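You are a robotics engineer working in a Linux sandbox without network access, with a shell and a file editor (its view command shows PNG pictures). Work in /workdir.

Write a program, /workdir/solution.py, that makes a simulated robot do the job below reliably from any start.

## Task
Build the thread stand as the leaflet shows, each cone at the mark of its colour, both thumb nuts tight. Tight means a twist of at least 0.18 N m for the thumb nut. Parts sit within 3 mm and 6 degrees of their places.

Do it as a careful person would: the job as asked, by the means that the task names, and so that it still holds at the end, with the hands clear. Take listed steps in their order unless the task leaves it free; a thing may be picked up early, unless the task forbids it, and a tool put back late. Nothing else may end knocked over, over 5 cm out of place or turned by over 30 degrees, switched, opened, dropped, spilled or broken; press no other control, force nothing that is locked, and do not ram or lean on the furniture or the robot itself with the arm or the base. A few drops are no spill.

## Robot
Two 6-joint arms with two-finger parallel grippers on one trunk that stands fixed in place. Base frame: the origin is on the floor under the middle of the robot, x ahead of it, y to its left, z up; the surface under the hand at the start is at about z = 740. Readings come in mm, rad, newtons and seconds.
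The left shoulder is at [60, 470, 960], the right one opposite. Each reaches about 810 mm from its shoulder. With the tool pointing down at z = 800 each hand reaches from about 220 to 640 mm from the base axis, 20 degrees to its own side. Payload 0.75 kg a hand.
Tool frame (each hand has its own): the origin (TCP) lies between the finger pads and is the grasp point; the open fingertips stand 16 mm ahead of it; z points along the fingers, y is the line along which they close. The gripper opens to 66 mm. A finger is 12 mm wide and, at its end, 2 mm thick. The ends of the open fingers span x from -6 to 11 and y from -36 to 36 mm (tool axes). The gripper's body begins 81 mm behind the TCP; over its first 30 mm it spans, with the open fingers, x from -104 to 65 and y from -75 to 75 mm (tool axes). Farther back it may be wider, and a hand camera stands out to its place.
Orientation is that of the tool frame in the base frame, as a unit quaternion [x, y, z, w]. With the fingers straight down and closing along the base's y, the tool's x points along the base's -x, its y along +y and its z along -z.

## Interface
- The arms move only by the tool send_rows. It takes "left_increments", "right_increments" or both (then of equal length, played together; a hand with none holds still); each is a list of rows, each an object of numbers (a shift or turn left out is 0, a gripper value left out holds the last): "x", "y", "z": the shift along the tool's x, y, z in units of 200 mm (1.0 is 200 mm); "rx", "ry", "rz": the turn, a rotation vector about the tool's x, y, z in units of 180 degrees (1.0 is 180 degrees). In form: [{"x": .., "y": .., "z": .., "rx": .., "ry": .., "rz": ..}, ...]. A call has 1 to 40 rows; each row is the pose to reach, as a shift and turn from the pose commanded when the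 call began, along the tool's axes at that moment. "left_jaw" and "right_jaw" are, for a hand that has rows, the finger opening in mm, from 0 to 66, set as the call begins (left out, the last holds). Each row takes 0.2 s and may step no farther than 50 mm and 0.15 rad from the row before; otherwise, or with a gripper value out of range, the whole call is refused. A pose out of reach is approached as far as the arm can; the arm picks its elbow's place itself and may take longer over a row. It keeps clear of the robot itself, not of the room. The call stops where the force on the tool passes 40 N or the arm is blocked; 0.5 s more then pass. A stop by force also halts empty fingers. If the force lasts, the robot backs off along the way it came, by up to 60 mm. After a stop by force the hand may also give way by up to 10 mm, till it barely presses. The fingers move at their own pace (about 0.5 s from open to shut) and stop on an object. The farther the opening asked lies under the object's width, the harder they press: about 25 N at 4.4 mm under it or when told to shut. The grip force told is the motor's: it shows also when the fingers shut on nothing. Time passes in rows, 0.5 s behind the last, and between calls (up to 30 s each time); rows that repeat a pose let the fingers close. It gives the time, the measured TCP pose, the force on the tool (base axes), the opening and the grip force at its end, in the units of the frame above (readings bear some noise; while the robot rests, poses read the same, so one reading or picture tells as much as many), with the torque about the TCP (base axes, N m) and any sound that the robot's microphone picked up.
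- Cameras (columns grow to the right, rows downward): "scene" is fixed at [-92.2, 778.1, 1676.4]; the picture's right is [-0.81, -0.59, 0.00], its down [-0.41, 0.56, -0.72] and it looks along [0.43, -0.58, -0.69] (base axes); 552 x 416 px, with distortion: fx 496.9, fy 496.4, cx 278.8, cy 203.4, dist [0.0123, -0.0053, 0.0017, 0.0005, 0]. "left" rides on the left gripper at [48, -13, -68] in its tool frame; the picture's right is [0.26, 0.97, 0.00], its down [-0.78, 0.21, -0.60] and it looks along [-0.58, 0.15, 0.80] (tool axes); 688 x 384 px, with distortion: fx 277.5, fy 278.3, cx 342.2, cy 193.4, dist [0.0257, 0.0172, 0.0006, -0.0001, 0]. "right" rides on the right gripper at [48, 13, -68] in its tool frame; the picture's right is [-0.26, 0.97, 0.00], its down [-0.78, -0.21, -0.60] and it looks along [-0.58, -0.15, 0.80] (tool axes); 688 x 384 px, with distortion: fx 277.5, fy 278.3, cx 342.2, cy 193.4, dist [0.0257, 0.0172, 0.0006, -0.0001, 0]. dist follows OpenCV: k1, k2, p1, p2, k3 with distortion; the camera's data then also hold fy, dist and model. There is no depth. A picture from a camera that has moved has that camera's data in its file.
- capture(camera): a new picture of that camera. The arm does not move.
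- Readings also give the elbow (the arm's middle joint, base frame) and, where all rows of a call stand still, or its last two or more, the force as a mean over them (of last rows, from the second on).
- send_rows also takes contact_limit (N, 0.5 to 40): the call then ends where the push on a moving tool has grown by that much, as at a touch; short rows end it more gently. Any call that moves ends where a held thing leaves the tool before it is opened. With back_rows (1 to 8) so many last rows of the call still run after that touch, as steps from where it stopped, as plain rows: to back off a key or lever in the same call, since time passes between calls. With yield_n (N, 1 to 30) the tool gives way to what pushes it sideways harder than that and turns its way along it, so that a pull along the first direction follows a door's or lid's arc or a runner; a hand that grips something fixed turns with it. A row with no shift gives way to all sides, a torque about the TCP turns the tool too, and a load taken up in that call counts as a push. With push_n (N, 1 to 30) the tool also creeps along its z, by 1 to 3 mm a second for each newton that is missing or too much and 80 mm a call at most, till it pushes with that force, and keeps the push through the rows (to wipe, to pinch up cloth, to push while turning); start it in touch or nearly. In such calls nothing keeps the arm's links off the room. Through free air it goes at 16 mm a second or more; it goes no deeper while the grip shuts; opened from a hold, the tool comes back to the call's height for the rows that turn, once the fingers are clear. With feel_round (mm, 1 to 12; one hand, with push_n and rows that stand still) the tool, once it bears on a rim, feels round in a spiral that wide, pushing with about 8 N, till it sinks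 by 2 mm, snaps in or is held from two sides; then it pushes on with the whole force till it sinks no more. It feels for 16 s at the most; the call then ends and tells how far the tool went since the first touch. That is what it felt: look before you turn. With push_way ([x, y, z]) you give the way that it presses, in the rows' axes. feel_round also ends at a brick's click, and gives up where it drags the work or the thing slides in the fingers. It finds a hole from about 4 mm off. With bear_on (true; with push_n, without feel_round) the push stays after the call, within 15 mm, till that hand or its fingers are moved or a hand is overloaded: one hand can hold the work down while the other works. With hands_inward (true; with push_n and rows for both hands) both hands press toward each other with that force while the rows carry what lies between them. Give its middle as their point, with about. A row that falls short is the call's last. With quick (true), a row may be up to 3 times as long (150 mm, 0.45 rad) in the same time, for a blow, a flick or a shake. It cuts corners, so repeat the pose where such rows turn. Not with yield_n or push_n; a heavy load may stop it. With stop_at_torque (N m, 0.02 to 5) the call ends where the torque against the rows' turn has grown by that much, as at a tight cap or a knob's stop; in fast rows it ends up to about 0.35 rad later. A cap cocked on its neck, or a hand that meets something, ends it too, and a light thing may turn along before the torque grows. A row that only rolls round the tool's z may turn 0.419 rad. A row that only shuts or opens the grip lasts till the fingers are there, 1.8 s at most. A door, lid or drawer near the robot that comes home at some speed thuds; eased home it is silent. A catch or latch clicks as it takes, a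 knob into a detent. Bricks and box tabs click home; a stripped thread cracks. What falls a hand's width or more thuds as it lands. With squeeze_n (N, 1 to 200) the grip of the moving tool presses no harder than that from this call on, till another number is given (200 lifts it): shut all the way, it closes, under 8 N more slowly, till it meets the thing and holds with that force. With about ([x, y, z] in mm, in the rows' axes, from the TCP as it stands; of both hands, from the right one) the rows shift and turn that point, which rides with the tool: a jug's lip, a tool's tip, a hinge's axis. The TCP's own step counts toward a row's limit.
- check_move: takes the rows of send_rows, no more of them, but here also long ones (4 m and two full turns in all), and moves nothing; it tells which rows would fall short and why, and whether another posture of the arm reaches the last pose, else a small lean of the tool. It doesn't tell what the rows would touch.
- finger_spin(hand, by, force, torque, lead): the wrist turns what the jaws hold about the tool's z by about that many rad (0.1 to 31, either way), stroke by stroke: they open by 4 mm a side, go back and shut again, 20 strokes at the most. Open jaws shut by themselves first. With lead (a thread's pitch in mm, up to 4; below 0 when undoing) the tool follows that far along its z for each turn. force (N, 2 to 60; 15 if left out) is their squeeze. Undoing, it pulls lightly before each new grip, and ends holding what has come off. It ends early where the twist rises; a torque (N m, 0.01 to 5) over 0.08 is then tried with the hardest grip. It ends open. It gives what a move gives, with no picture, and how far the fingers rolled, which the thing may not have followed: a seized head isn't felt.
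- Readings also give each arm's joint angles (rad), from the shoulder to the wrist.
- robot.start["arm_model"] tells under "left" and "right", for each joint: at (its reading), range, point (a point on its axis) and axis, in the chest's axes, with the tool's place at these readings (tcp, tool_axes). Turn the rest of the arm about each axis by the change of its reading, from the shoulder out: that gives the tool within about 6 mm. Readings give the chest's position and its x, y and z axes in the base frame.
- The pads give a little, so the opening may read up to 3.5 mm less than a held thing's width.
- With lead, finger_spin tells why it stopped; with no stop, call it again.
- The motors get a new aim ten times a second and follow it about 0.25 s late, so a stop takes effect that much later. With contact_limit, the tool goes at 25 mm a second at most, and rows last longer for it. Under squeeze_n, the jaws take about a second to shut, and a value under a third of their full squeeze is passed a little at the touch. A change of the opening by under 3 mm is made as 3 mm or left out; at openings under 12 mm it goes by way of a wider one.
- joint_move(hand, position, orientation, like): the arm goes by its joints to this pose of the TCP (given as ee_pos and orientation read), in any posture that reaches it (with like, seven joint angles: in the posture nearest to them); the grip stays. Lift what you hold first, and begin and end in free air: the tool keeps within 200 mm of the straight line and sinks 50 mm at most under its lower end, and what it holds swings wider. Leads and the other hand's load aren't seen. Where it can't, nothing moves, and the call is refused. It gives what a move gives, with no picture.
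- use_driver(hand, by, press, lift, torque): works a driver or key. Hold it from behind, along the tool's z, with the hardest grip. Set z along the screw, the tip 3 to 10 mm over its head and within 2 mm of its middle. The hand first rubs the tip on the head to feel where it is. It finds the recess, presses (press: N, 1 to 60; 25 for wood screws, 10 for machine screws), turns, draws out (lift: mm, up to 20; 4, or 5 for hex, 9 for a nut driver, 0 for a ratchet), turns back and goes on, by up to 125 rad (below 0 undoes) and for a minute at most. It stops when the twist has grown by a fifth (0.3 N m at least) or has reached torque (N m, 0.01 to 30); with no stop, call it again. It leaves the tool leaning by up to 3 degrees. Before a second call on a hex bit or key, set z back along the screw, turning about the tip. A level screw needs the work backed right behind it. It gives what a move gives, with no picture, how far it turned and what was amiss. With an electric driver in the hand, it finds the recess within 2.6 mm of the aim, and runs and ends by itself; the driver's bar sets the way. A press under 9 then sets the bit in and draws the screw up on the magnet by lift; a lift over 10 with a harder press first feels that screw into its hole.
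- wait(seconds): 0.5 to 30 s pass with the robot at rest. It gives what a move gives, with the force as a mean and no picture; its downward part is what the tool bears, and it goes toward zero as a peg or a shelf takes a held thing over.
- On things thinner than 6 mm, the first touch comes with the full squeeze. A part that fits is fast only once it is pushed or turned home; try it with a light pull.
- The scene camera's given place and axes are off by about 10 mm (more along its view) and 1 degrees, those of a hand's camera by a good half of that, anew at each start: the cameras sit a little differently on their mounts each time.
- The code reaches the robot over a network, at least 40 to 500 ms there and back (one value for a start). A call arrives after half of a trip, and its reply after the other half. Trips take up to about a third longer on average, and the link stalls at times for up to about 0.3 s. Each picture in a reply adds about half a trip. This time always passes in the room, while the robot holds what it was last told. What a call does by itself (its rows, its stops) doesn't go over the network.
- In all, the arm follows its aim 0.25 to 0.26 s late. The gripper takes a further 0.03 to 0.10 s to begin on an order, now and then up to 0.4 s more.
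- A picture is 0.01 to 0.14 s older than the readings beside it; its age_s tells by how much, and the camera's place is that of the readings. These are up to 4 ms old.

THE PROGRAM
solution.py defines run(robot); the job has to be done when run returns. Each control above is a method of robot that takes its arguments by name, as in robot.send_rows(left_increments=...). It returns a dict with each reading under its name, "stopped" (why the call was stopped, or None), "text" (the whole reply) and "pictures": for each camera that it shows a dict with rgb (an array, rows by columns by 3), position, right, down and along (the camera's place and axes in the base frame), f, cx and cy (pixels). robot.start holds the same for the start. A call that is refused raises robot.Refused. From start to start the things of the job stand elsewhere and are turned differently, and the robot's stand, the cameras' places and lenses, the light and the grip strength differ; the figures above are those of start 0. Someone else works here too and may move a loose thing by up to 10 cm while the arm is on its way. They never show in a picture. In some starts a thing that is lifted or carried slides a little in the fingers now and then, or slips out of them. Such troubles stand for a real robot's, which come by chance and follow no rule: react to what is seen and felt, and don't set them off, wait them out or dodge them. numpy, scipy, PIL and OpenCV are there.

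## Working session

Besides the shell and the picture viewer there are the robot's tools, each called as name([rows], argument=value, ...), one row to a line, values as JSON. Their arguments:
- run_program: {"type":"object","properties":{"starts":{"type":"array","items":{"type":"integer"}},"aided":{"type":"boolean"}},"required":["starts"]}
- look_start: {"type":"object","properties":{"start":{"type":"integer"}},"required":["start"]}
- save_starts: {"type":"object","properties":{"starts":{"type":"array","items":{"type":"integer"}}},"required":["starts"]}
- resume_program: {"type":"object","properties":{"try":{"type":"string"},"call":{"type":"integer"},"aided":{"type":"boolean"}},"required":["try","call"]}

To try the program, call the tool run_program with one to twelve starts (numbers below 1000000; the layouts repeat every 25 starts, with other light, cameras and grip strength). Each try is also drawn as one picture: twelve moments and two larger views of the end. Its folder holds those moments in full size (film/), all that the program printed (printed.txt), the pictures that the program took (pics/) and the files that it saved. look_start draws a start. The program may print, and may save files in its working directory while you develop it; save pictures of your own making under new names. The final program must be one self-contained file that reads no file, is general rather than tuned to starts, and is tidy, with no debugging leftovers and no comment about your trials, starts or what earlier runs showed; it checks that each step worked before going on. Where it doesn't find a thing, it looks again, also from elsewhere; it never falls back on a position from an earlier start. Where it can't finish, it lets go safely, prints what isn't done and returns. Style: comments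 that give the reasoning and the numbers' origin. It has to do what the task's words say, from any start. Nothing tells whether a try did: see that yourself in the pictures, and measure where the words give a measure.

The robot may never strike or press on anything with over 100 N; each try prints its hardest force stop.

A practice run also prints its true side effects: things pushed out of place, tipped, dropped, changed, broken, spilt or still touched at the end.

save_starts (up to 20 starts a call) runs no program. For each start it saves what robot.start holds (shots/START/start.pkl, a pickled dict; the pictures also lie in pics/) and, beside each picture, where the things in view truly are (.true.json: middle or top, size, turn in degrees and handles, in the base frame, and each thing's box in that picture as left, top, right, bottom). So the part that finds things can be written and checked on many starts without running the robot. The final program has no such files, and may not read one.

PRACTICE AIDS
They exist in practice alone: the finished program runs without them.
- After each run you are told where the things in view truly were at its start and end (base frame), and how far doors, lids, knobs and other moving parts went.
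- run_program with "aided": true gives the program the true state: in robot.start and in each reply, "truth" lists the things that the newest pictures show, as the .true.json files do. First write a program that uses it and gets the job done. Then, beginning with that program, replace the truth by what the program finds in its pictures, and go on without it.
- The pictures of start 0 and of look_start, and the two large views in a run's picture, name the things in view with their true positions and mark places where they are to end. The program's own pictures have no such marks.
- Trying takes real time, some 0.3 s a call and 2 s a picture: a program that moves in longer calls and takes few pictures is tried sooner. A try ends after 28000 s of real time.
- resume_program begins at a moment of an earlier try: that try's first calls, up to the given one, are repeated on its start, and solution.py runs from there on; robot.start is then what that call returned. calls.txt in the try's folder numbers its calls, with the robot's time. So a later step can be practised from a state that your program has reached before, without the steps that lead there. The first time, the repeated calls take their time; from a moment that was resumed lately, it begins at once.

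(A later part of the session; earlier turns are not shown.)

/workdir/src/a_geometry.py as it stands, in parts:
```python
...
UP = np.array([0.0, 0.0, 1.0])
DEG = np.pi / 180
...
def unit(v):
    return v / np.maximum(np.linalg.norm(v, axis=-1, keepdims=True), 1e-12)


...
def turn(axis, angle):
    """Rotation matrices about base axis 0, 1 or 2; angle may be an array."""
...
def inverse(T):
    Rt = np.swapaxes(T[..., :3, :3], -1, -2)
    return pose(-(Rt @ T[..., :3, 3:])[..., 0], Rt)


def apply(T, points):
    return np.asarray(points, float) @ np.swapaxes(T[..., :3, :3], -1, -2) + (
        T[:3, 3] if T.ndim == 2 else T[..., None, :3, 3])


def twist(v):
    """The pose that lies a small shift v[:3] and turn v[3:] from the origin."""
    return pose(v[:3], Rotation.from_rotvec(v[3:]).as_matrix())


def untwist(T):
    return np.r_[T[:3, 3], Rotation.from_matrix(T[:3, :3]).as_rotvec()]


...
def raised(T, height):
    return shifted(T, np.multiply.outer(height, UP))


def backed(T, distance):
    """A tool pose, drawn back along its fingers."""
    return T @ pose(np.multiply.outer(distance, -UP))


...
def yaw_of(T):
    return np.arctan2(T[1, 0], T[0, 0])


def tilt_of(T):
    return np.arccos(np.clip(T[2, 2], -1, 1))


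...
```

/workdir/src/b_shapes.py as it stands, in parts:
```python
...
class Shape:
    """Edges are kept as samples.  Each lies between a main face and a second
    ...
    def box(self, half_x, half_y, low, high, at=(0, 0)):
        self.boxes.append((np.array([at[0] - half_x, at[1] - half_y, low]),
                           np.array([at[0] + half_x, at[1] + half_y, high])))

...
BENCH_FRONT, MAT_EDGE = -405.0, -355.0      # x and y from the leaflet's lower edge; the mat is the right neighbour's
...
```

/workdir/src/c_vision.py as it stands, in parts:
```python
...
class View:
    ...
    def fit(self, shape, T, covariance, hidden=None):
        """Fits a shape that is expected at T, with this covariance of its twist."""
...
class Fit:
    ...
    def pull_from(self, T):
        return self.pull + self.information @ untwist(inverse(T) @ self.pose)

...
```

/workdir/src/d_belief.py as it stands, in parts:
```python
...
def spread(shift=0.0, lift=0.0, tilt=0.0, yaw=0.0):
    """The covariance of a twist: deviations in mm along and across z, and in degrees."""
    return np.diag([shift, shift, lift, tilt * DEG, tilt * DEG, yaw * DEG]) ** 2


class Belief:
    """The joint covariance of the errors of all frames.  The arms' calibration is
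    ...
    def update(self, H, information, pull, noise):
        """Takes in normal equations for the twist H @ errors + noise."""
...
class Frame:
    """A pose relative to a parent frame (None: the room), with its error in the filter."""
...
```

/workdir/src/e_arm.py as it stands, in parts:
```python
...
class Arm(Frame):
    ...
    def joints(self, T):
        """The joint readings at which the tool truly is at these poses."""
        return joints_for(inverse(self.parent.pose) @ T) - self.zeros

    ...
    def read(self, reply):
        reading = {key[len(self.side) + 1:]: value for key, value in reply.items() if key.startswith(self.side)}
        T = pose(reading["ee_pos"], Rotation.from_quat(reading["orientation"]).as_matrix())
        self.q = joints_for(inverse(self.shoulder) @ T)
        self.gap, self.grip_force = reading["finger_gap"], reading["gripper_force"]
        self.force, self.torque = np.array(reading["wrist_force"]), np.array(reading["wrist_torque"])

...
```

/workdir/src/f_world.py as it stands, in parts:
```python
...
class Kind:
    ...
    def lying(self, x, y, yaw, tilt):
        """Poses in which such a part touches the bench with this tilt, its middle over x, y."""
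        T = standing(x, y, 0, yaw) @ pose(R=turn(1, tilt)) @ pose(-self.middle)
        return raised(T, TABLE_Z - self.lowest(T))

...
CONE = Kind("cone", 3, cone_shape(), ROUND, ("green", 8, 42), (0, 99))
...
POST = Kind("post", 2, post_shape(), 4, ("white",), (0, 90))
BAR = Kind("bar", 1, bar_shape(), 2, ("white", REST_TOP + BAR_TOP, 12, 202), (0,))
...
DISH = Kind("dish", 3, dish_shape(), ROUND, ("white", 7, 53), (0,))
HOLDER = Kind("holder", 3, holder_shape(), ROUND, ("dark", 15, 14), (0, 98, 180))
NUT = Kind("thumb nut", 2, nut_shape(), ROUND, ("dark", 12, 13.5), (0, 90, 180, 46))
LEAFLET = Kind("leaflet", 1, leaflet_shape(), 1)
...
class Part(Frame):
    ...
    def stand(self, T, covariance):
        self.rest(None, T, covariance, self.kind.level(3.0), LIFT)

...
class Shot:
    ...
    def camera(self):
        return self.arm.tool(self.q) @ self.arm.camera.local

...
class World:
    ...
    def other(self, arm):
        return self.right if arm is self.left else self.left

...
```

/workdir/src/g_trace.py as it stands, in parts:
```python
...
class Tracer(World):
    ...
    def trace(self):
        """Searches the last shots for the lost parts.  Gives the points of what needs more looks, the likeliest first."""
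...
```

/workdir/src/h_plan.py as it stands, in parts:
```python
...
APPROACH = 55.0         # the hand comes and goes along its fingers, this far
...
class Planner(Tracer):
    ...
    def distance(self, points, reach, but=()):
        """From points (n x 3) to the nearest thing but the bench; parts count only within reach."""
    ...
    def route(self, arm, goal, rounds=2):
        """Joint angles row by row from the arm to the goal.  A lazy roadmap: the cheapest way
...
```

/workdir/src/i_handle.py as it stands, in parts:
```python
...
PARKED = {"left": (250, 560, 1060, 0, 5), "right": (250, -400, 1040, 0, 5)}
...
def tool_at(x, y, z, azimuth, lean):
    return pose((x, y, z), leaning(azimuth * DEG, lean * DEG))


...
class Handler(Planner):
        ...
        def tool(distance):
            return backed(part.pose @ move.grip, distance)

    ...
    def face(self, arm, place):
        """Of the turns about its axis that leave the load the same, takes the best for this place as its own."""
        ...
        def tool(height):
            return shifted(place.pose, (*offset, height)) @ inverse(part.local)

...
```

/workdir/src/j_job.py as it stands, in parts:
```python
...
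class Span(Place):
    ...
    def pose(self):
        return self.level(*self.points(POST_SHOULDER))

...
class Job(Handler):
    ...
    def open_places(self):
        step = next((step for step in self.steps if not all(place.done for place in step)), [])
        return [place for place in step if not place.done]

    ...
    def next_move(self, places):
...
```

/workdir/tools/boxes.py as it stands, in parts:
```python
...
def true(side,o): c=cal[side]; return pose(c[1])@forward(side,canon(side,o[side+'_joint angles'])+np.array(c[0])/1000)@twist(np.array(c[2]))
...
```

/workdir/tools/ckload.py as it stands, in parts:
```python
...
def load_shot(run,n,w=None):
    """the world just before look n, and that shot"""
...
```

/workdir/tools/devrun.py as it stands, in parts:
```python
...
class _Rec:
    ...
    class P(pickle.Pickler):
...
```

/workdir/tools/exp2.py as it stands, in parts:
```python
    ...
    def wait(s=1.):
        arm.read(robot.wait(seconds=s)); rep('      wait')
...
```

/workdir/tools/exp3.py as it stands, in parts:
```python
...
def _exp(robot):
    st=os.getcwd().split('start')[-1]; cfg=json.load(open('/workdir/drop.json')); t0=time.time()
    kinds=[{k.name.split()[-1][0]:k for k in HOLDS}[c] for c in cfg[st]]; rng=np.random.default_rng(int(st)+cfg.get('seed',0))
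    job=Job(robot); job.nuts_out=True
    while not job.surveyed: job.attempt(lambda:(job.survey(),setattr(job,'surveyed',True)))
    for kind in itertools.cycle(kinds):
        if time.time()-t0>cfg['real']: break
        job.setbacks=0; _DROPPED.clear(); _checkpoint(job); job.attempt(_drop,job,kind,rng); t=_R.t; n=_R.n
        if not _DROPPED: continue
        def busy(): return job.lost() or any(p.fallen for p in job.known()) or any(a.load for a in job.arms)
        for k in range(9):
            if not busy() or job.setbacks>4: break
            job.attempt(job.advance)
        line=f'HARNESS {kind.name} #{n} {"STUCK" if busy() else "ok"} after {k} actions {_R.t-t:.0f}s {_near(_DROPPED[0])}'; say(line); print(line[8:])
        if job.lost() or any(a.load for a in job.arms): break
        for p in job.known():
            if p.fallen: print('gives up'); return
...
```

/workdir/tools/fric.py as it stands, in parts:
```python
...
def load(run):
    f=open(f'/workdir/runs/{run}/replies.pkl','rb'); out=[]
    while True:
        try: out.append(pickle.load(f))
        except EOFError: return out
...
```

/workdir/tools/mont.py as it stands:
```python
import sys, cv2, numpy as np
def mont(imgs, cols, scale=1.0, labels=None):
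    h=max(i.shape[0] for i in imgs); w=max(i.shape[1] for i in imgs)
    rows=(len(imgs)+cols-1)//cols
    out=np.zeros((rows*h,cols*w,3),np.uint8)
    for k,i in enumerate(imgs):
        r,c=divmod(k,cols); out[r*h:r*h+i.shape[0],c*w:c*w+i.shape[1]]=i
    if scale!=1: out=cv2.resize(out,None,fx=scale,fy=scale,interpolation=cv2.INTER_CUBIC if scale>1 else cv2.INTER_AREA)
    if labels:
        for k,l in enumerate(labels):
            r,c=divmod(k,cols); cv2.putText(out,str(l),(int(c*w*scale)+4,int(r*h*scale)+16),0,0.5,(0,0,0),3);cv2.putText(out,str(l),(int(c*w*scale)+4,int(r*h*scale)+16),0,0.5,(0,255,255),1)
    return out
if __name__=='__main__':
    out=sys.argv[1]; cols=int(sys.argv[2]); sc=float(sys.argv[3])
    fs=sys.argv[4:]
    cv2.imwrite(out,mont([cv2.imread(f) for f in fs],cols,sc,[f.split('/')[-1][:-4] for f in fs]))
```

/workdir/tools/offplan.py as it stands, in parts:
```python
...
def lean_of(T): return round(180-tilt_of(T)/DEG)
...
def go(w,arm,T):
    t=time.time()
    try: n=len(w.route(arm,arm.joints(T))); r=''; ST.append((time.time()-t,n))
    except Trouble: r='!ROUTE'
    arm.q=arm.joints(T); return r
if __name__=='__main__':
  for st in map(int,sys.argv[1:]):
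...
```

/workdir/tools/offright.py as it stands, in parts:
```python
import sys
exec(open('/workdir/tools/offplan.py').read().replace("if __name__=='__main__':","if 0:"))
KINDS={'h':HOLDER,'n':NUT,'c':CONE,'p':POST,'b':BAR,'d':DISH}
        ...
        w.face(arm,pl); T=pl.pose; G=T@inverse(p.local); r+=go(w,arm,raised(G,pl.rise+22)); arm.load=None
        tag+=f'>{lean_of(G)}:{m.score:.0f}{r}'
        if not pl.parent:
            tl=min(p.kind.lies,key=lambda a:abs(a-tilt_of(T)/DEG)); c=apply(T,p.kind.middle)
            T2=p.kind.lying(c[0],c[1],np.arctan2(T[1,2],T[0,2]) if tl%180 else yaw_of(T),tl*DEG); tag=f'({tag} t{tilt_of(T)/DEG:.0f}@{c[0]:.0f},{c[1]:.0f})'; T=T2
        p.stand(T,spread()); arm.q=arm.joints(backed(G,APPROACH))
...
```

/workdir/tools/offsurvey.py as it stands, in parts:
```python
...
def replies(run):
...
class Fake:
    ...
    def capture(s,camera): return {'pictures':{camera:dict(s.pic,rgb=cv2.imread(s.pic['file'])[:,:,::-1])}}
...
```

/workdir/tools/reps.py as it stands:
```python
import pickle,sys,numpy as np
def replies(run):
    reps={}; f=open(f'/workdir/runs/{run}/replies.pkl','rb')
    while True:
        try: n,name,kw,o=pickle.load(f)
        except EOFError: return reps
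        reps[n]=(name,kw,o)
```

View /workdir/v/a.png

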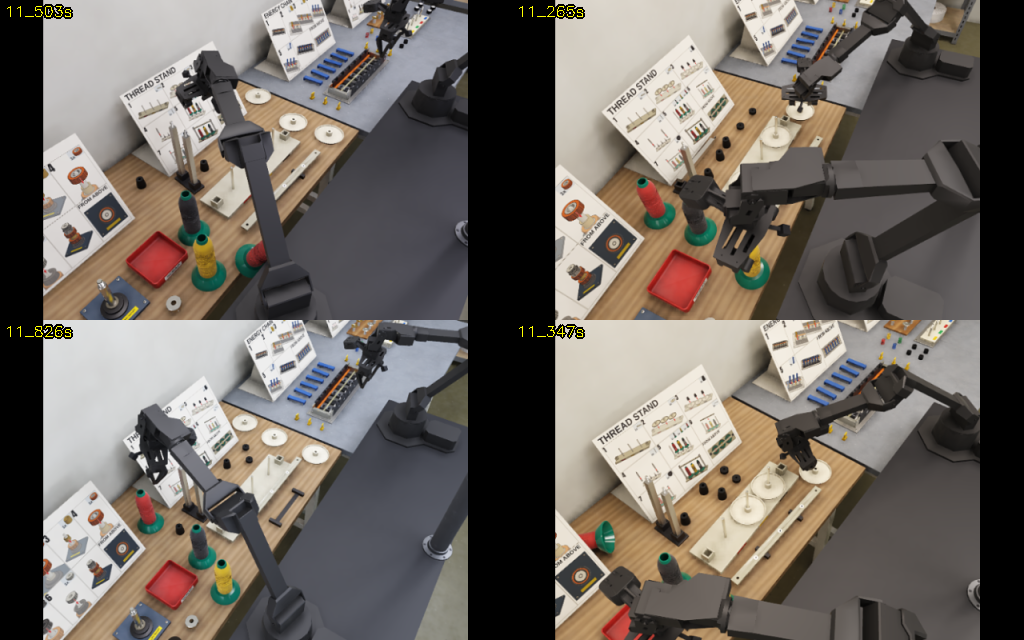

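```bash
cd /workdir && cat > tools/offdrop.py <<'E'
"""Offline: runs the plan, drops one part early in its carry (own small rigid-body model), saves the state."""
import sys,os
exec(open('/workdir/tools/offplan.py').read().replace("if __name__=='__main__':","if 0:"))
exec(open('/workdir/tools/offlib.py').read())
if __name__=='__main__':
  kind=KINDS[sys.argv[1]]; os.makedirs('/workdir/drops',exist_ok=True)
  for st in map(int,sys.argv[2:]):
    w=setup(st); rng=np.random.default_rng(st); out=[]
    def at_carry(w,arm,rows):
        p=arm.load
        if p.kind is not kind: return
        T=arm.tool(np.vstack([arm.q,rows]))@p.local
        for rep in range(REPS[sys.argv[1]]):
            z=T[:,2,3]-T[0,2,3]+p_lift[0]-rng.uniform(35,70) if kind is not POST else T[:,2,3]-T[0,2,3]-rng.uniform(0,30)
            k=max(1,int(np.argmax(z>0)) if (z>0).any() else min(6,len(T)-1)); f=np.clip(-z[k-1]/(z[k]-z[k-1]+1e-9),0,1)
            T0=T[k-1]@twist(f*untwist(inverse(T[k-1])@T[k])); v=(T[k]-T[k-1])[:3,3]/.2
            end=fall(w,p,T0@twist(np.r_[0,0,0,rng.normal(0,.05,3)]),v*.6+rng.normal(0,25,3),rng.normal(0,1,3))
            out.append((snapshot(w),w.parts.index(p),end)); print(st,kind.name,'from',T0[:3,3].round(),'to',apply(end,kind.middle).round(),'tilt %.0f'%(tilt_of(end)/DEG),flush=True)
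    play(w,at_carry,until=lambda w:all(pl.done for pl in w.places if pl.kind is kind))
    pickle.dump(out,open(f'/workdir/drops/{sys.argv[1]}{st}.pkl','wb'))
E
cat > tools/offlib.py <<'E'
KINDS={'h':HOLDER,'n':NUT,'c':CONE,'p':POST,'b':BAR,'d':DISH}; REPS=dict(h=1,n=1,c=1,p=2,b=2,d=1)
def skin(kind):
    if not hasattr(kind,'skin'):
        pts=[kind.corners]
        for lo,hi in kind.shape.boxes:
            c=np.array(list(itertools.product(*zip(lo,hi))))
            for a,b in itertools.combinations(c,2):
                if (a!=b).sum()==1: pts.append(np.linspace(a,b,int(np.linalg.norm(a-b)/5)+2))
        for x,y,lo,hi,r0,r1 in kind.shape.drums:
            n=int(np.hypot(hi-lo,r1-r0)/9)+2
            for z,r in zip(np.linspace(lo,hi,n),np.linspace(r0,r1,n)):
                m=int(np.clip(r*(1.2 if z<1 or kind in(NUT,HOLDER) else .7),6,40)); pts.append(r*turn(2,np.arange(m)*2*np.pi/m)[:,:,0]+(x,y,z))
        if kind is DISH: pts+= [r*turn(2,np.arange(m)*2*np.pi/m)[:,:,0] for r,m in((20,12),(38,24))]
        kind.skin=np.unique(np.vstack(pts).round(1),axis=0)
    return kind.skin
TRUE=Shape()
for x,y,top in(((BENCH_FRONT,600),(-2000,2000),0),((-900,-460),(-2000,2000),95),((200,600),(-2000,2000),900),((-255,-125),(395,530),25)):
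    TRUE.box(np.ptp(x)/2,np.ptp(y)/2,-200 if top!=0 else -40,top,(np.mean(x),np.mean(y)))
def fall(w,p,T,v,om):
    k=p.kind; com=k.body.mean(0); P=skin(k)-com; B=k.body-com; I=(B*B).sum(1).mean()*np.eye(3)-B.T@B/len(B); Ii=np.linalg.inv(I)
    R=T[:3,:3].copy(); c=apply(T,com); back=inverse(w.leaflet.pose); others=[(inverse(o.pose),o.kind) for o in w.parts if o is not p]
    others+=[(inverse(w.leaflet.pose@pose((0,y,0))),LEAFLET) for y in (NEIGH,-700)]
    def sdf(X,near):
        d=TRUE.distance(apply(back,X))
        for b,kk in near: d=np.minimum(d,kk.shape.distance(apply(b,X)))
        return d
    dt=.002; rest=0; size=np.linalg.norm(P,axis=1).max()
    for step in range(1500):
        v=v-UP*9810*dt; r=P@R.T; X=c+r
        near=[(b,kk) for b,kk in others if (lambda L:((L>kk.low-4)&(L<kk.high+4)).all(1).any())(apply(b,X))]
        d=sdf(X,near); idx=np.flatnonzero(d<1.5)
        if len(idx):
            if len(idx)>8:
                sel=[idx[np.argmin(d[idx])]]
                for _ in range(7): sel.append(idx[np.argmax(cdist(X[idx],X[sel]).min(1)/size*.6-d[idx]-9*np.isin(idx,sel))])
                idx=np.array(sel)
            N=unit((sdf((X[idx,None]+.05*np.eye(3)).reshape(-1,3),near).reshape(-1,3)-d[idx,None])); W=R@Ii@R.T
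            Js=[np.c_[np.eye(3),np.cross(r[i],np.eye(3))] for i in idx]; M=np.eye(6); M[3:,3:]=W; u=np.r_[v,om]; lam=np.zeros((len(idx),3))
            MJ=[M@J.T for J in Js]; A=[J@m for J,m in zip(Js,MJ)]; v0=[(J@u)@n for J,n in zip(Js,N)]
            for it in range(5):
                for j,(J,n) in enumerate(zip(Js,N)):
                    di=d[idx[j]]; want=-di/dt if di>0 else -.15*di/dt
                    if v0[j]<-250 and di+v0[j]*dt<0: want=max(want,-.15*v0[j])
                    s=J@u; ln=max(0,lam[j]@n+(want-s@n)/(n@A[j]@n)); lt=lam[j]-(lam[j]@n)*n-(s-(s@n)*n)/np.trace(A[j])*1.3
                    q=np.sqrt(lt@lt); lt*=min(1,.5*ln/(q+1e-9)); new=ln*n+lt; u=u+MJ[j]@(new-lam[j]); lam[j]=new
            v,om=u[:3],u[3:]*(.99 if lam.any() else 1)
        c=c+v*dt; R=Rotation.from_rotvec(om*dt).as_matrix()@R
        rest=rest+1 if np.linalg.norm(v)<9 and np.linalg.norm(om)*size<14 else 0
        if rest>40 or c[2]<600: break
    return pose(c,R)@pose(-com)
NEIGH=650
def snapshot(w):
    return dict(parts=[(p.pose.copy(),p.lift,w.places.index(p.place) if p.place in w.places else None) for p in w.parts],nuts_out=w.nuts_out,st=w.st)
def revive(s):
    w=setup(s['st']); w.nuts_out=s['nuts_out']
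    for p,(T,lift,pl) in zip(w.parts,s['parts']):
        p.stand(T,spread()); p.lift=lift
        if pl is not None: pl=w.places[pl]; pl.part=p; p.place=pl; pl.done=True
    return w
_setup=setup
def setup(st): w=_setup(st); w.st=st; return w
p_lift=[0]
def play(w,at_carry=None,until=None,most=30,patience=2):
    s=''; fails=0
    for _ in range(most):
        places=w.open_places()
        if not places or until and until(w): return True,s
        f=w.next_move(places)
        if not f:
            s+=' FAIL'; fails+=1; w.setbacks+=1
            if fails>=patience: break
            continue
        m,pl=f; arm=m.arm; p=m.part; o=w.other(arm); o.q=o.joints(tool_at(*PARKED[o.side])); arm.gap=m.hold.opening
        tag=f'{p.kind.name.split()[-1][0]}{"f"*int(p.fallen)}{arm.side[0].upper()}{lean_of(p.pose@m.grip)}'
        r=go(w,arm,backed(p.pose@m.grip,APPROACH)); arm.q=arm.joints(raised(p.pose@m.grip,p.lift)); p_lift[0]=p.lift
        p.rest(arm,inverse(m.grip),spread(),spread(),0); arm.load=p; arm.gap=m.hold.width
        w.face(arm,pl); T=pl.pose; G=T@inverse(p.local)
        if at_carry: at_carry(w,arm,w.route(arm,arm.joints(raised(G,pl.rise+22))))
        r+=go(w,arm,raised(G,pl.rise+22)); arm.load=None; tag+=f'>{lean_of(G)}:{m.score:.0f}{r}'
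        if not pl.parent and p.kind is not BAR:
            tl=min(p.kind.lies,key=lambda a:abs(a-tilt_of(T)/DEG)); c=apply(T,p.kind.middle)
            T2=p.kind.lying(c[0],c[1],np.arctan2(T[1,2],T[0,2]) if tl%180 else yaw_of(T),tl*DEG); tag=f'({tag} t{tilt_of(T)/DEG:.0f}@{c[0]:.0f},{c[1]:.0f})'; T=T2
        p.stand(T,spread()); arm.q=arm.joints(backed(G,APPROACH))
        if pl in w.places: pl.part=p; p.place=pl; pl.done=True; w.setbacks=0
        if pl.parent: p.lift=pl.rise+16
        s+=' '+tag
    return False,s
E
python - <<'E'
import cv2,glob
a=cv2.imread('/workdir/shots/5/pics/000_left.png'); import json
print([(t['name'],t['centre'],t['size']) for c in('scene','left','right') for t in json.load(open(f'/workdir/shots/5/pics/000_{c}.true.json'))['things'] if not any(k in t['name'] for k in('cone','nut','post','foot','bar'))])
E
ls runs/018_start5/ov | tr '\n' ' '; (OMP_NUM_THREADS=1 timeout 300 python tools/offdrop.py p 0 & OMP_NUM_THREADS=1 timeout 300 python tools/offdrop.py c 5; wait)
```

```text
[('toothed pulley', [320.0, 695.0, 750.0], [45.0, 45.0, 21.0]), ('toothed pulley', [320.0, 695.0, 750.0], [45.0, 45.0, 21.0]), ('toothed pulley', [320.0, 695.0, 750.0], [45.0, 45.0, 21.0])]
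0005.jpg 0007.jpg 0009.jpg 0011.jpg 0014.jpg 0016.jpg 0018.jpg 0020.jpg 0024.jpg 0026.jpg 0028.jpg 0033.jpg 0041.jpg 0043.jpg 0045.jpg 0049.jpg 0051.jpg 0053.jpg 0059.jpg 0065.jpg 0067.jpg 0069.jpg 0071.jpg 0075.jpg 0077.jpg 0079.jpg 0084.jpg 0086.jpg 0090.jpg 0096.jpg 0099.jpg 0102.jpg 0105.jpg 0107.jpg 0112.jpg 0114.jpg 0117.jpg 0123.jpg 0126.jpg 0129.jpg 0132.jpg 0134.jpg 0136.jpg 0141.jpg 0143.jpg 0146.jpg 0149.jpg 5 cone from [681. 406. 803.] to [679. 399. 827.] tilt 0
5 cone from [477. 396. 798.] to [488. 381. 827.] tilt 0
5 cone from [315. 372. 794.] to [324. 371. 827.] tilt 0
0 post from [536. 238. 807.] to [447. 192. 823.] tilt 53
0 post from [532. 235. 812.] to [512.  83. 748.] tilt 90
0 post from [604. 242. 789.] to [605. 234. 890.] tilt 0
0 post from [590. 246. 809.] to [649. 238. 842.] tilt 43
```

```bash
cd /workdir && grep -A14 "HARNESS drops cone" runs/018_start5/log.txt | cut -c1-200; grep -m1 -A12 "HARNESS drops cone" runs/018_start0/log.txt | cut -c1-200; python - <<'E'
import pickle
for run,lo,hi in(('018_start5',58,68),('018_start0',32,42),('018_start0',78,86)):
    f=open(f'/workdir/runs/{run}/replies.pkl','rb')
    while 1:
        n,name,kw,o=pickle.load(f)
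        if n>hi: break
        if n>=lo: print(n,name,o.get('left_ee_pos'),o.get('left_finger_gap'),[l for l in o['text'].split('\n') if 'sound' in l or 'heard' in l or 'thud' in l],[(t['centre'],t['tilt']) for t in o.get('truth') or [] if 'binding' in t['name']] if name=='capture' else '')
E
```

```text
#61 t142 HARNESS drops cone from [681. 408. 793.] tilt 2
#62 t143 SETBACK harness drop
   LOSE cone
   #63 t145 l jaw (66.0,) -> 65.6 f0.0 F [ 6.1 -1.8 -0.5]
== checkpoint 63
  #63 t145 trace cpu 0.0 hints []
  #64 t148 l travel [570. 370. 976.] miss [ 2.14 -1.14  4.52] cpu 0.1 dur 3.7
  #65 t148 l look cpu 0.2:
  #65 t148 trace cpu 0.4 hints [[675.0, 414.0, 828.0], [671.0, 407.0, 837.0], [693.0, 441.0, 811.0]]
  #66 t155 l travel [ 561.  430. 1056.] miss [ 0.22 -0.19 -0.86] cpu 0.1 dur 6.5
  #67 t155 l look cpu 0.5: foot[78/50] thumb[65/23][-0.2  0.8 -0. ][-0. -0. -0.] leafl[69/8][-1.2 -0.4  0. ][-0.  -0.   0.2]
  #67 t155 trace cpu 0.7 hints [[690.0, 455.0, 817.0], [684.0, 459.0, 816.0], [683.0, 456.0, 830.0]]
  #68 t159 l travel [498. 382. 979.] miss [-0.09  0.36  0.9 ] cpu 0.1 dur 4.6
  #69 t159 l look cpu 0.4: foot[78/18] thumb[69/28][-0.1  0.8 -0. ][0. 0. 0.]
  #69 t159 trace cpu 2.3 hints [[688.0, 455.0, 817.0], [677.0, 449.0, 831.0], [677.0, 457.0, 827.0]]
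#34 t75 HARNESS drops cone from [573. 351. 821.] tilt 6
#35 t77 SETBACK harness drop
   LOSE cone
   #36 t78 l jaw (66.0,) -> 66.0 f0.0 F [-0.1 -0.2  0.2]
== checkpoint 36
  #36 t78 trace cpu 0.0 hints []
  #37 t81 l travel [475. 304. 974.] miss [ 0.18 -0.3   0.96] cpu 0.1 dur 3.2
  #38 t81 l look cpu 0.3: cone[9/20]MISS
  #38 t81 trace cpu 0.4 hints [[480.0, 313.0, 812.0]]
  #39 t89 l travel [ 566.  342. 1044.] miss [0.13 0.75 0.82] cpu 0.1 dur 7.4
  #40 t89 l look cpu 0.3: foot[74/44][-0.1 -0.2 -0. ][-0. -0.  0.] cone[23/30]MISS[-0.  -0.2 -0. ][ 0. -0. -0.]
  #40 t89 trace cpu 0.6 hints [[482.0, 312.0, 815.0], [449.0, 308.0, 775.0], [438.0, 326.0, 807.0]]
  #41 t94 l travel [ 469.  148. 1001.] miss [0.69 0.78 1.19] cpu 0.1 dur 5.8
58 send_rows [687.5, 413.6, 893.2] 44.7 [] 
59 capture None None [] [([686.0, 414.0, 848.0], 0), ([307.0, 387.0, 824.0], 0), ([447.0, 416.0, 824.0], 0)]
60 send_rows [676.7, 406.6, 923.6] 44.7 [] 
61 send_rows [675.9, 406.3, 922.4] 44.7 [] 
62 send_rows [675.9, 406.0, 924.1] 58.5 [] 
63 send_rows [676.4, 405.5, 926.1] 65.6 [] 
64 send_rows [570.0, 370.6, 980.9] 65.6 [] 
65 capture None None [] [([743.0, 494.0, 774.0], 96), ([307.0, 387.0, 824.0], 0), ([447.0, 416.0, 824.0], 0)]
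66 send_rows [559.0, 431.8, 1054.7] 65.6 [] 
67 capture None None [] [([743.0, 494.0, 774.0], 96), ([307.0, 387.0, 824.0], 0), ([447.0, 416.0, 824.0], 0)]
68 send_rows [495.5, 384.1, 978.9] 65.6 [] 
32 capture None None [] [([591.0, 359.0, 847.0], 0), ([308.0, 452.0, 824.0], 0), ([457.0, 363.0, 824.0], 0)]
33 send_rows [586.6, 350.1, 947.6] 46.3 [] 
34 send_rows [585.6, 350.5, 946.8] 46.3 [] 
35 send_rows [585.6, 350.9, 946.7] 60.3 [] 
36 send_rows [585.6, 351.0, 946.7] 66.0 [] 
37 send_rows [470.4, 306.1, 973.0] 66.0 [] 
38 capture None None [] [([419.0, 320.0, 772.0], 97), ([308.0, 452.0, 824.0], 0), ([427.0, 374.0, 824.0], 0)]
39 send_rows [560.7, 342.9, 1043.2] 66.0 [] 
40 capture None None [] [([419.0, 320.0, 772.0], 97), ([308.0, 452.0, 824.0], 0), ([427.0, 374.0, 824.0], 0)]
41 send_rows [465.3, 153.8, 1002.5] 66.0 [] 
42 capture None None [] [([419.0, 320.0, 772.0], 97), ([308.0, 452.0, 824.0], 0), ([427.0, 374.0, 824.0], 0)]
78 send_rows [283.7, 316.2, 948.7] 46.5 [] 
79 send_rows [282.4, 317.0, 948.1] 46.5 [] 
80 send_rows [282.8, 316.5, 948.5] 60.6 [] 
81 send_rows [282.7, 315.9, 949.0] 65.5 [] 
82 send_rows [236.4, 389.6, 973.9] 65.5 [] 
83 capture None None [] [([208.0, 351.0, 815.0], 27), ([308.0, 452.0, 824.0], 0), ([432.0, 377.0, 824.0], 0)]
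84 send_rows [445.7, 223.7, 995.5] 65.5 [] 
85 capture None None [] [([208.0, 351.0, 815.0], 27), ([308.0, 452.0, 824.0], 0), ([432.0, 377.0, 824.0], 0)]
86 send_rows [540.3, 413.1, 1040.0] 65.5 [] 
```

```bash
cd /workdir && cat > solution.py <<'E'
def run(robot):
    for k in range(2):
        o = robot.capture(camera="scene")
        print([(t['centre'], t['tilt']) for t in o['truth'] if 'binding' in t['name']])
        o = robot.capture(camera="left")
        print([(t['centre'], t['tilt']) for t in o['truth'] if 'binding' in t['name']])
        robot.wait(seconds=2)
E
sed -n 34,38p runs/018_start0/calls.txt | cut -c1-150
```

```text
34 75.3 s send_rows
35 76.9 s send_rows
36 78.1 s send_rows
37 81.3 s send_rows
38 81.4 s capture
```

resume_program(try="018_start0", call=36, aided=true)

```text
start 0: the program ran to its end; ended at 84 s after 6 calls; force stops 0; side effects: none; picture: runs/019_start0/film.png
truly, at the start (base frame, mm): thread stand foot middle [437.0, 80.0, 797.0], turned -89.0 degrees; square post middle [546.0, 249.0, 866.0], turned -96.0 degrees; square post middle [605.0, 242.0, 866.0], turned -96.0 degrees; cone dish middle [323.0, -228.0, 750.0], turned -86.0 degrees; cone holder middle [693.0, 345.0, 757.0], turned -140.0 degrees; binding thread cone middle [591.0, 359.0, 824.0], turned -97.0 degrees; cone dish middle [468.0, -210.0, 750.0], turned -80.0 degrees; cone holder middle [538.0, 19.0, 757.0], turned 100.0 degrees; binding thread cone middle [308.0, 452.0, 824.0], turned 95.0 degrees; cone dish middle [676.0, -267.0, 750.0], turned 31.0 degrees; cone holder middle [579.0, 168.0, 757.0], turned 109.0 degrees; binding thread cone middle [457.0, 363.0, 824.0], turned 6.0 degrees; thread guide bar middle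 [310.0, 89.0, 758.0], turned -91.0 degrees; thumb nut middle [596.0, -50.0, 749.0], turned -114.0 degrees; thumb nut middle [530.0, -49.0, 749.0], turned 83.0 degrees; toothed pulley middle [320.0, 645.0, 750.0], turned -90.0 degrees
truly, at the end (base frame, mm): thread stand foot middle [437.0, 80.0, 797.0], turned -89.0 degrees; square post middle [546.0, 249.0, 866.0], turned -96.0 degrees; square post middle [605.0, 242.0, 866.0], turned -96.0 degrees; cone dish middle [323.0, -228.0, 750.0], turned -86.0 degrees; cone holder middle [693.0, 345.0, 757.0], turned -140.0 degrees; binding thread cone middle [419.0, 320.0, 772.0], turned -84.0 degrees; cone dish middle [468.0, -210.0, 750.0], turned -80.0 degrees; cone holder middle [538.0, 19.0, 757.0], turned 100.0 degrees; binding thread cone middle [308.0, 452.0, 824.0], turned 95.0 degrees; cone dish middle [676.0, -267.0, 750.0], turned 31.0 degrees; binding thread cone middle [427.0, 374.0, 824.0], turned -13.0 degrees; thread guide bar middle [310.0, 89.0, 758.0], turned -91.0 degrees; thumb nut middle [596.0, -50.0, 749.0], turned -114.0 degrees; thumb nut middle [530.0, -49.0, 749.0], turned 83.0 degrees; post holder middle [576.0, 246.0, 756.0], turned -6.0 degrees; scrap tray middle [445.0, 503.0, 755.0], turned -90.0 degrees
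[([419.0, 320.0, 772.0], 97), ([308.0, 452.0, 824.0], 0), ([427.0, 374.0, 824.0], 0)]
[([419.0, 320.0, 772.0], 97), ([308.0, 452.0, 824.0], 0), ([427.0, 374.0, 824.0], 0)]
[([419.0, 320.0, 772.0], 97), ([308.0, 452.0, 824.0], 0), ([427.0, 374.0, 824.0], 0)]
[([419.0, 320.0, 772.0], 97), ([308.0, 452.0, 824.0], 0), ([427.0, 374.0, 824.0], 0)]
```

```bash
cd /workdir && cat tools/ckload.py; python tools/mont.py v/a.png 2 0.8 runs/018_start5/ov/00{67,69,71}.jpg runs/018_start5/ov/0011.jpg
```

```text
import glob,pickle,sys,time,json,os
for f in sorted(glob.glob('/workdir/src/[a-z]_*.py')): exec(open(f).read())
exec(open('/workdir/tools/devlib.py').read())
def restore(path,robot=None):
    kinds={k.name:k for k in globals().values() if isinstance(k,Kind)}
    class U(pickle.Unpickler):
        def persistent_load(_,i): return kinds[i[1]] if i[0]=='kind' else robot if i[0]=='robot' else globals()[i[1]]
    return U(open(path,'rb')).load()
exec(open('/workdir/tools/reps.py').read())
_RC={}
def load_shot(run,n,w=None):
    """the world just before look n, and that shot"""
    if run not in _RC:
        reps=replies(run); pics=[p for p in sorted(glob.glob(f'/workdir/runs/{run}/pics/*.png'),key=lambda p:int(os.path.basename(p).split('_')[0])) if not os.path.basename(p).startswith('000')]
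        _RC[run]=reps,dict(zip([k for k in sorted(reps) if reps[k][0]=='capture'],pics))
    reps,pics=_RC[run]; w0=restore(f'/workdir/runs/{run}/lk/{n:04d}.pkl'); side=reps[n][1]['camera']; arm=getattr(w0,side)
    pic=dict(reps[n][2]['pictures'][side]); pic['rgb']=cv2.imread(pics[n])[:,:,::-1]
    sh=Shot(arm,arm.q,w0.other(arm),View(pic)); sh.mask_fingers(); sh.n=n; sh.truth=reps[n][2].get('truth')
    if w: sh.arm=getattr(w,side)
    return w or w0,sh
```

View /workdir/v/a.png

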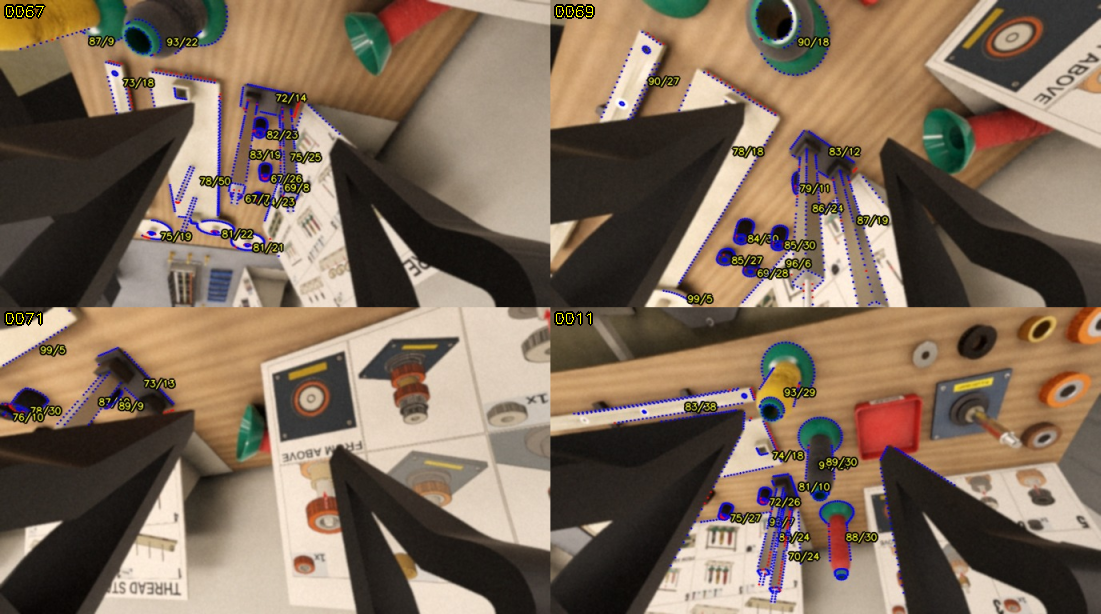

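```bash
cd /workdir && cat > /tmp/m.py <<'E'
exec(open('/workdir/tools/ckload.py').read())
for run,ns in(('018_start5',(69,71)),('018_start0',range(38,160))):
  for n in ns:
    if not os.path.exists(f'/workdir/runs/{run}/lk/{n:04d}.pkl'): continue
    w,sh=load_shot(run,n); best=None
    for x in(-40,0,40):
      for y in(600,630):
        T=inverse(sh.camera)@w.leaflet.pose@pose((x,y,0)); f=sh.view.fit(LEAFLET.shape,T,spread(15,.1,.1,1))
        if f and f.amount>4 and(not best or f.support>best[0]):
            tr=Frame(Belief(),None,T,spread(15,.1,.1,1)); tr.belief.update(np.eye(6),f.information,f.pull_from(T),np.zeros((6,6))); L=inverse(w.leaflet.pose)@sh.camera@tr.local
            best=(f.support,f.amount,L[:3,3].round(),round(yaw_of(L)/DEG,1))
    if best and best[0]>.5: print(run,n,best)
E
OMP_NUM_THREADS=1 timeout 300 python /tmp/m.py | head -30
```

```text
018_start5 69 (np.float64(0.8995694507878412), np.float64(4.969541318789043), array([-36., 599.,  -0.]), np.float64(-0.7))
018_start5 71 (np.float64(0.9940812634345215), np.float64(5.162336110158987), array([-37., 598.,  -0.]), np.float64(-0.1))
018_start0 38 (np.float64(0.9263408673895924), np.float64(6.23369294455836), array([-39., 635.,   0.]), np.float64(-0.0))
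018_start0 40 (np.float64(0.9466428471540789), np.float64(5.454076489350994), array([ 40., 634.,   0.]), np.float64(-0.1))
018_start0 42 (np.float64(0.9182581136122719), np.float64(8.80453070613231), array([-38., 614.,  -0.]), np.float64(-0.1))
018_start0 66 (np.float64(0.9442825646780519), np.float64(7.9806442572168335), array([-39., 613.,  -0.]), np.float64(-0.0))
018_start0 68 (np.float64(0.9785520108822717), np.float64(4.79583152331272), array([-33., 600.,   0.]), np.float64(-0.1))
018_start0 85 (np.float64(0.9521461629265373), np.float64(6.078460969082652), array([-40., 614.,  -0.]), np.float64(-0.0))
018_start0 87 (np.float64(0.967169887468223), np.float64(8.119971182949186), array([-40., 600.,   0.]), np.float64(0.1))
018_start0 89 (np.float64(0.7332372497774641), np.float64(9.40453070613231), array([-36., 600.,  -0.]), np.float64(0.1))
018_start0 93 (np.float64(0.8208648297586514), np.float64(9.653058843556165), array([-35., 599.,   0.]), np.float64(0.8))
018_start0 100 (np.float64(0.8223924676044727), np.float64(4.904075576994154), array([-40., 636.,   0.]), np.float64(-0.1))
018_start0 106 (np.float64(0.938347310109475), np.float64(8.62915881102569), array([-36., 601.,   0.]), np.float64(0.3))
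018_start0 129 (np.float64(0.7769907777762676), np.float64(7.39688862437068), array([-40., 608.,  -0.]), np.float64(-0.4))
018_start0 141 (np.float64(0.8091282035882655), np.float64(4.773279750507629), array([ 70., 624.,   0.]), np.float64(0.2))
018_start0 145 (np.float64(0.9366386739238806), np.float64(5.672983346207417), array([-36., 597.,   0.]), np.float64(0.0))
018_start0 147 (np.float64(0.7748575943251722), np.float64(5.013681065203112), array([-39., 602.,   0.]), np.float64(0.2))
```

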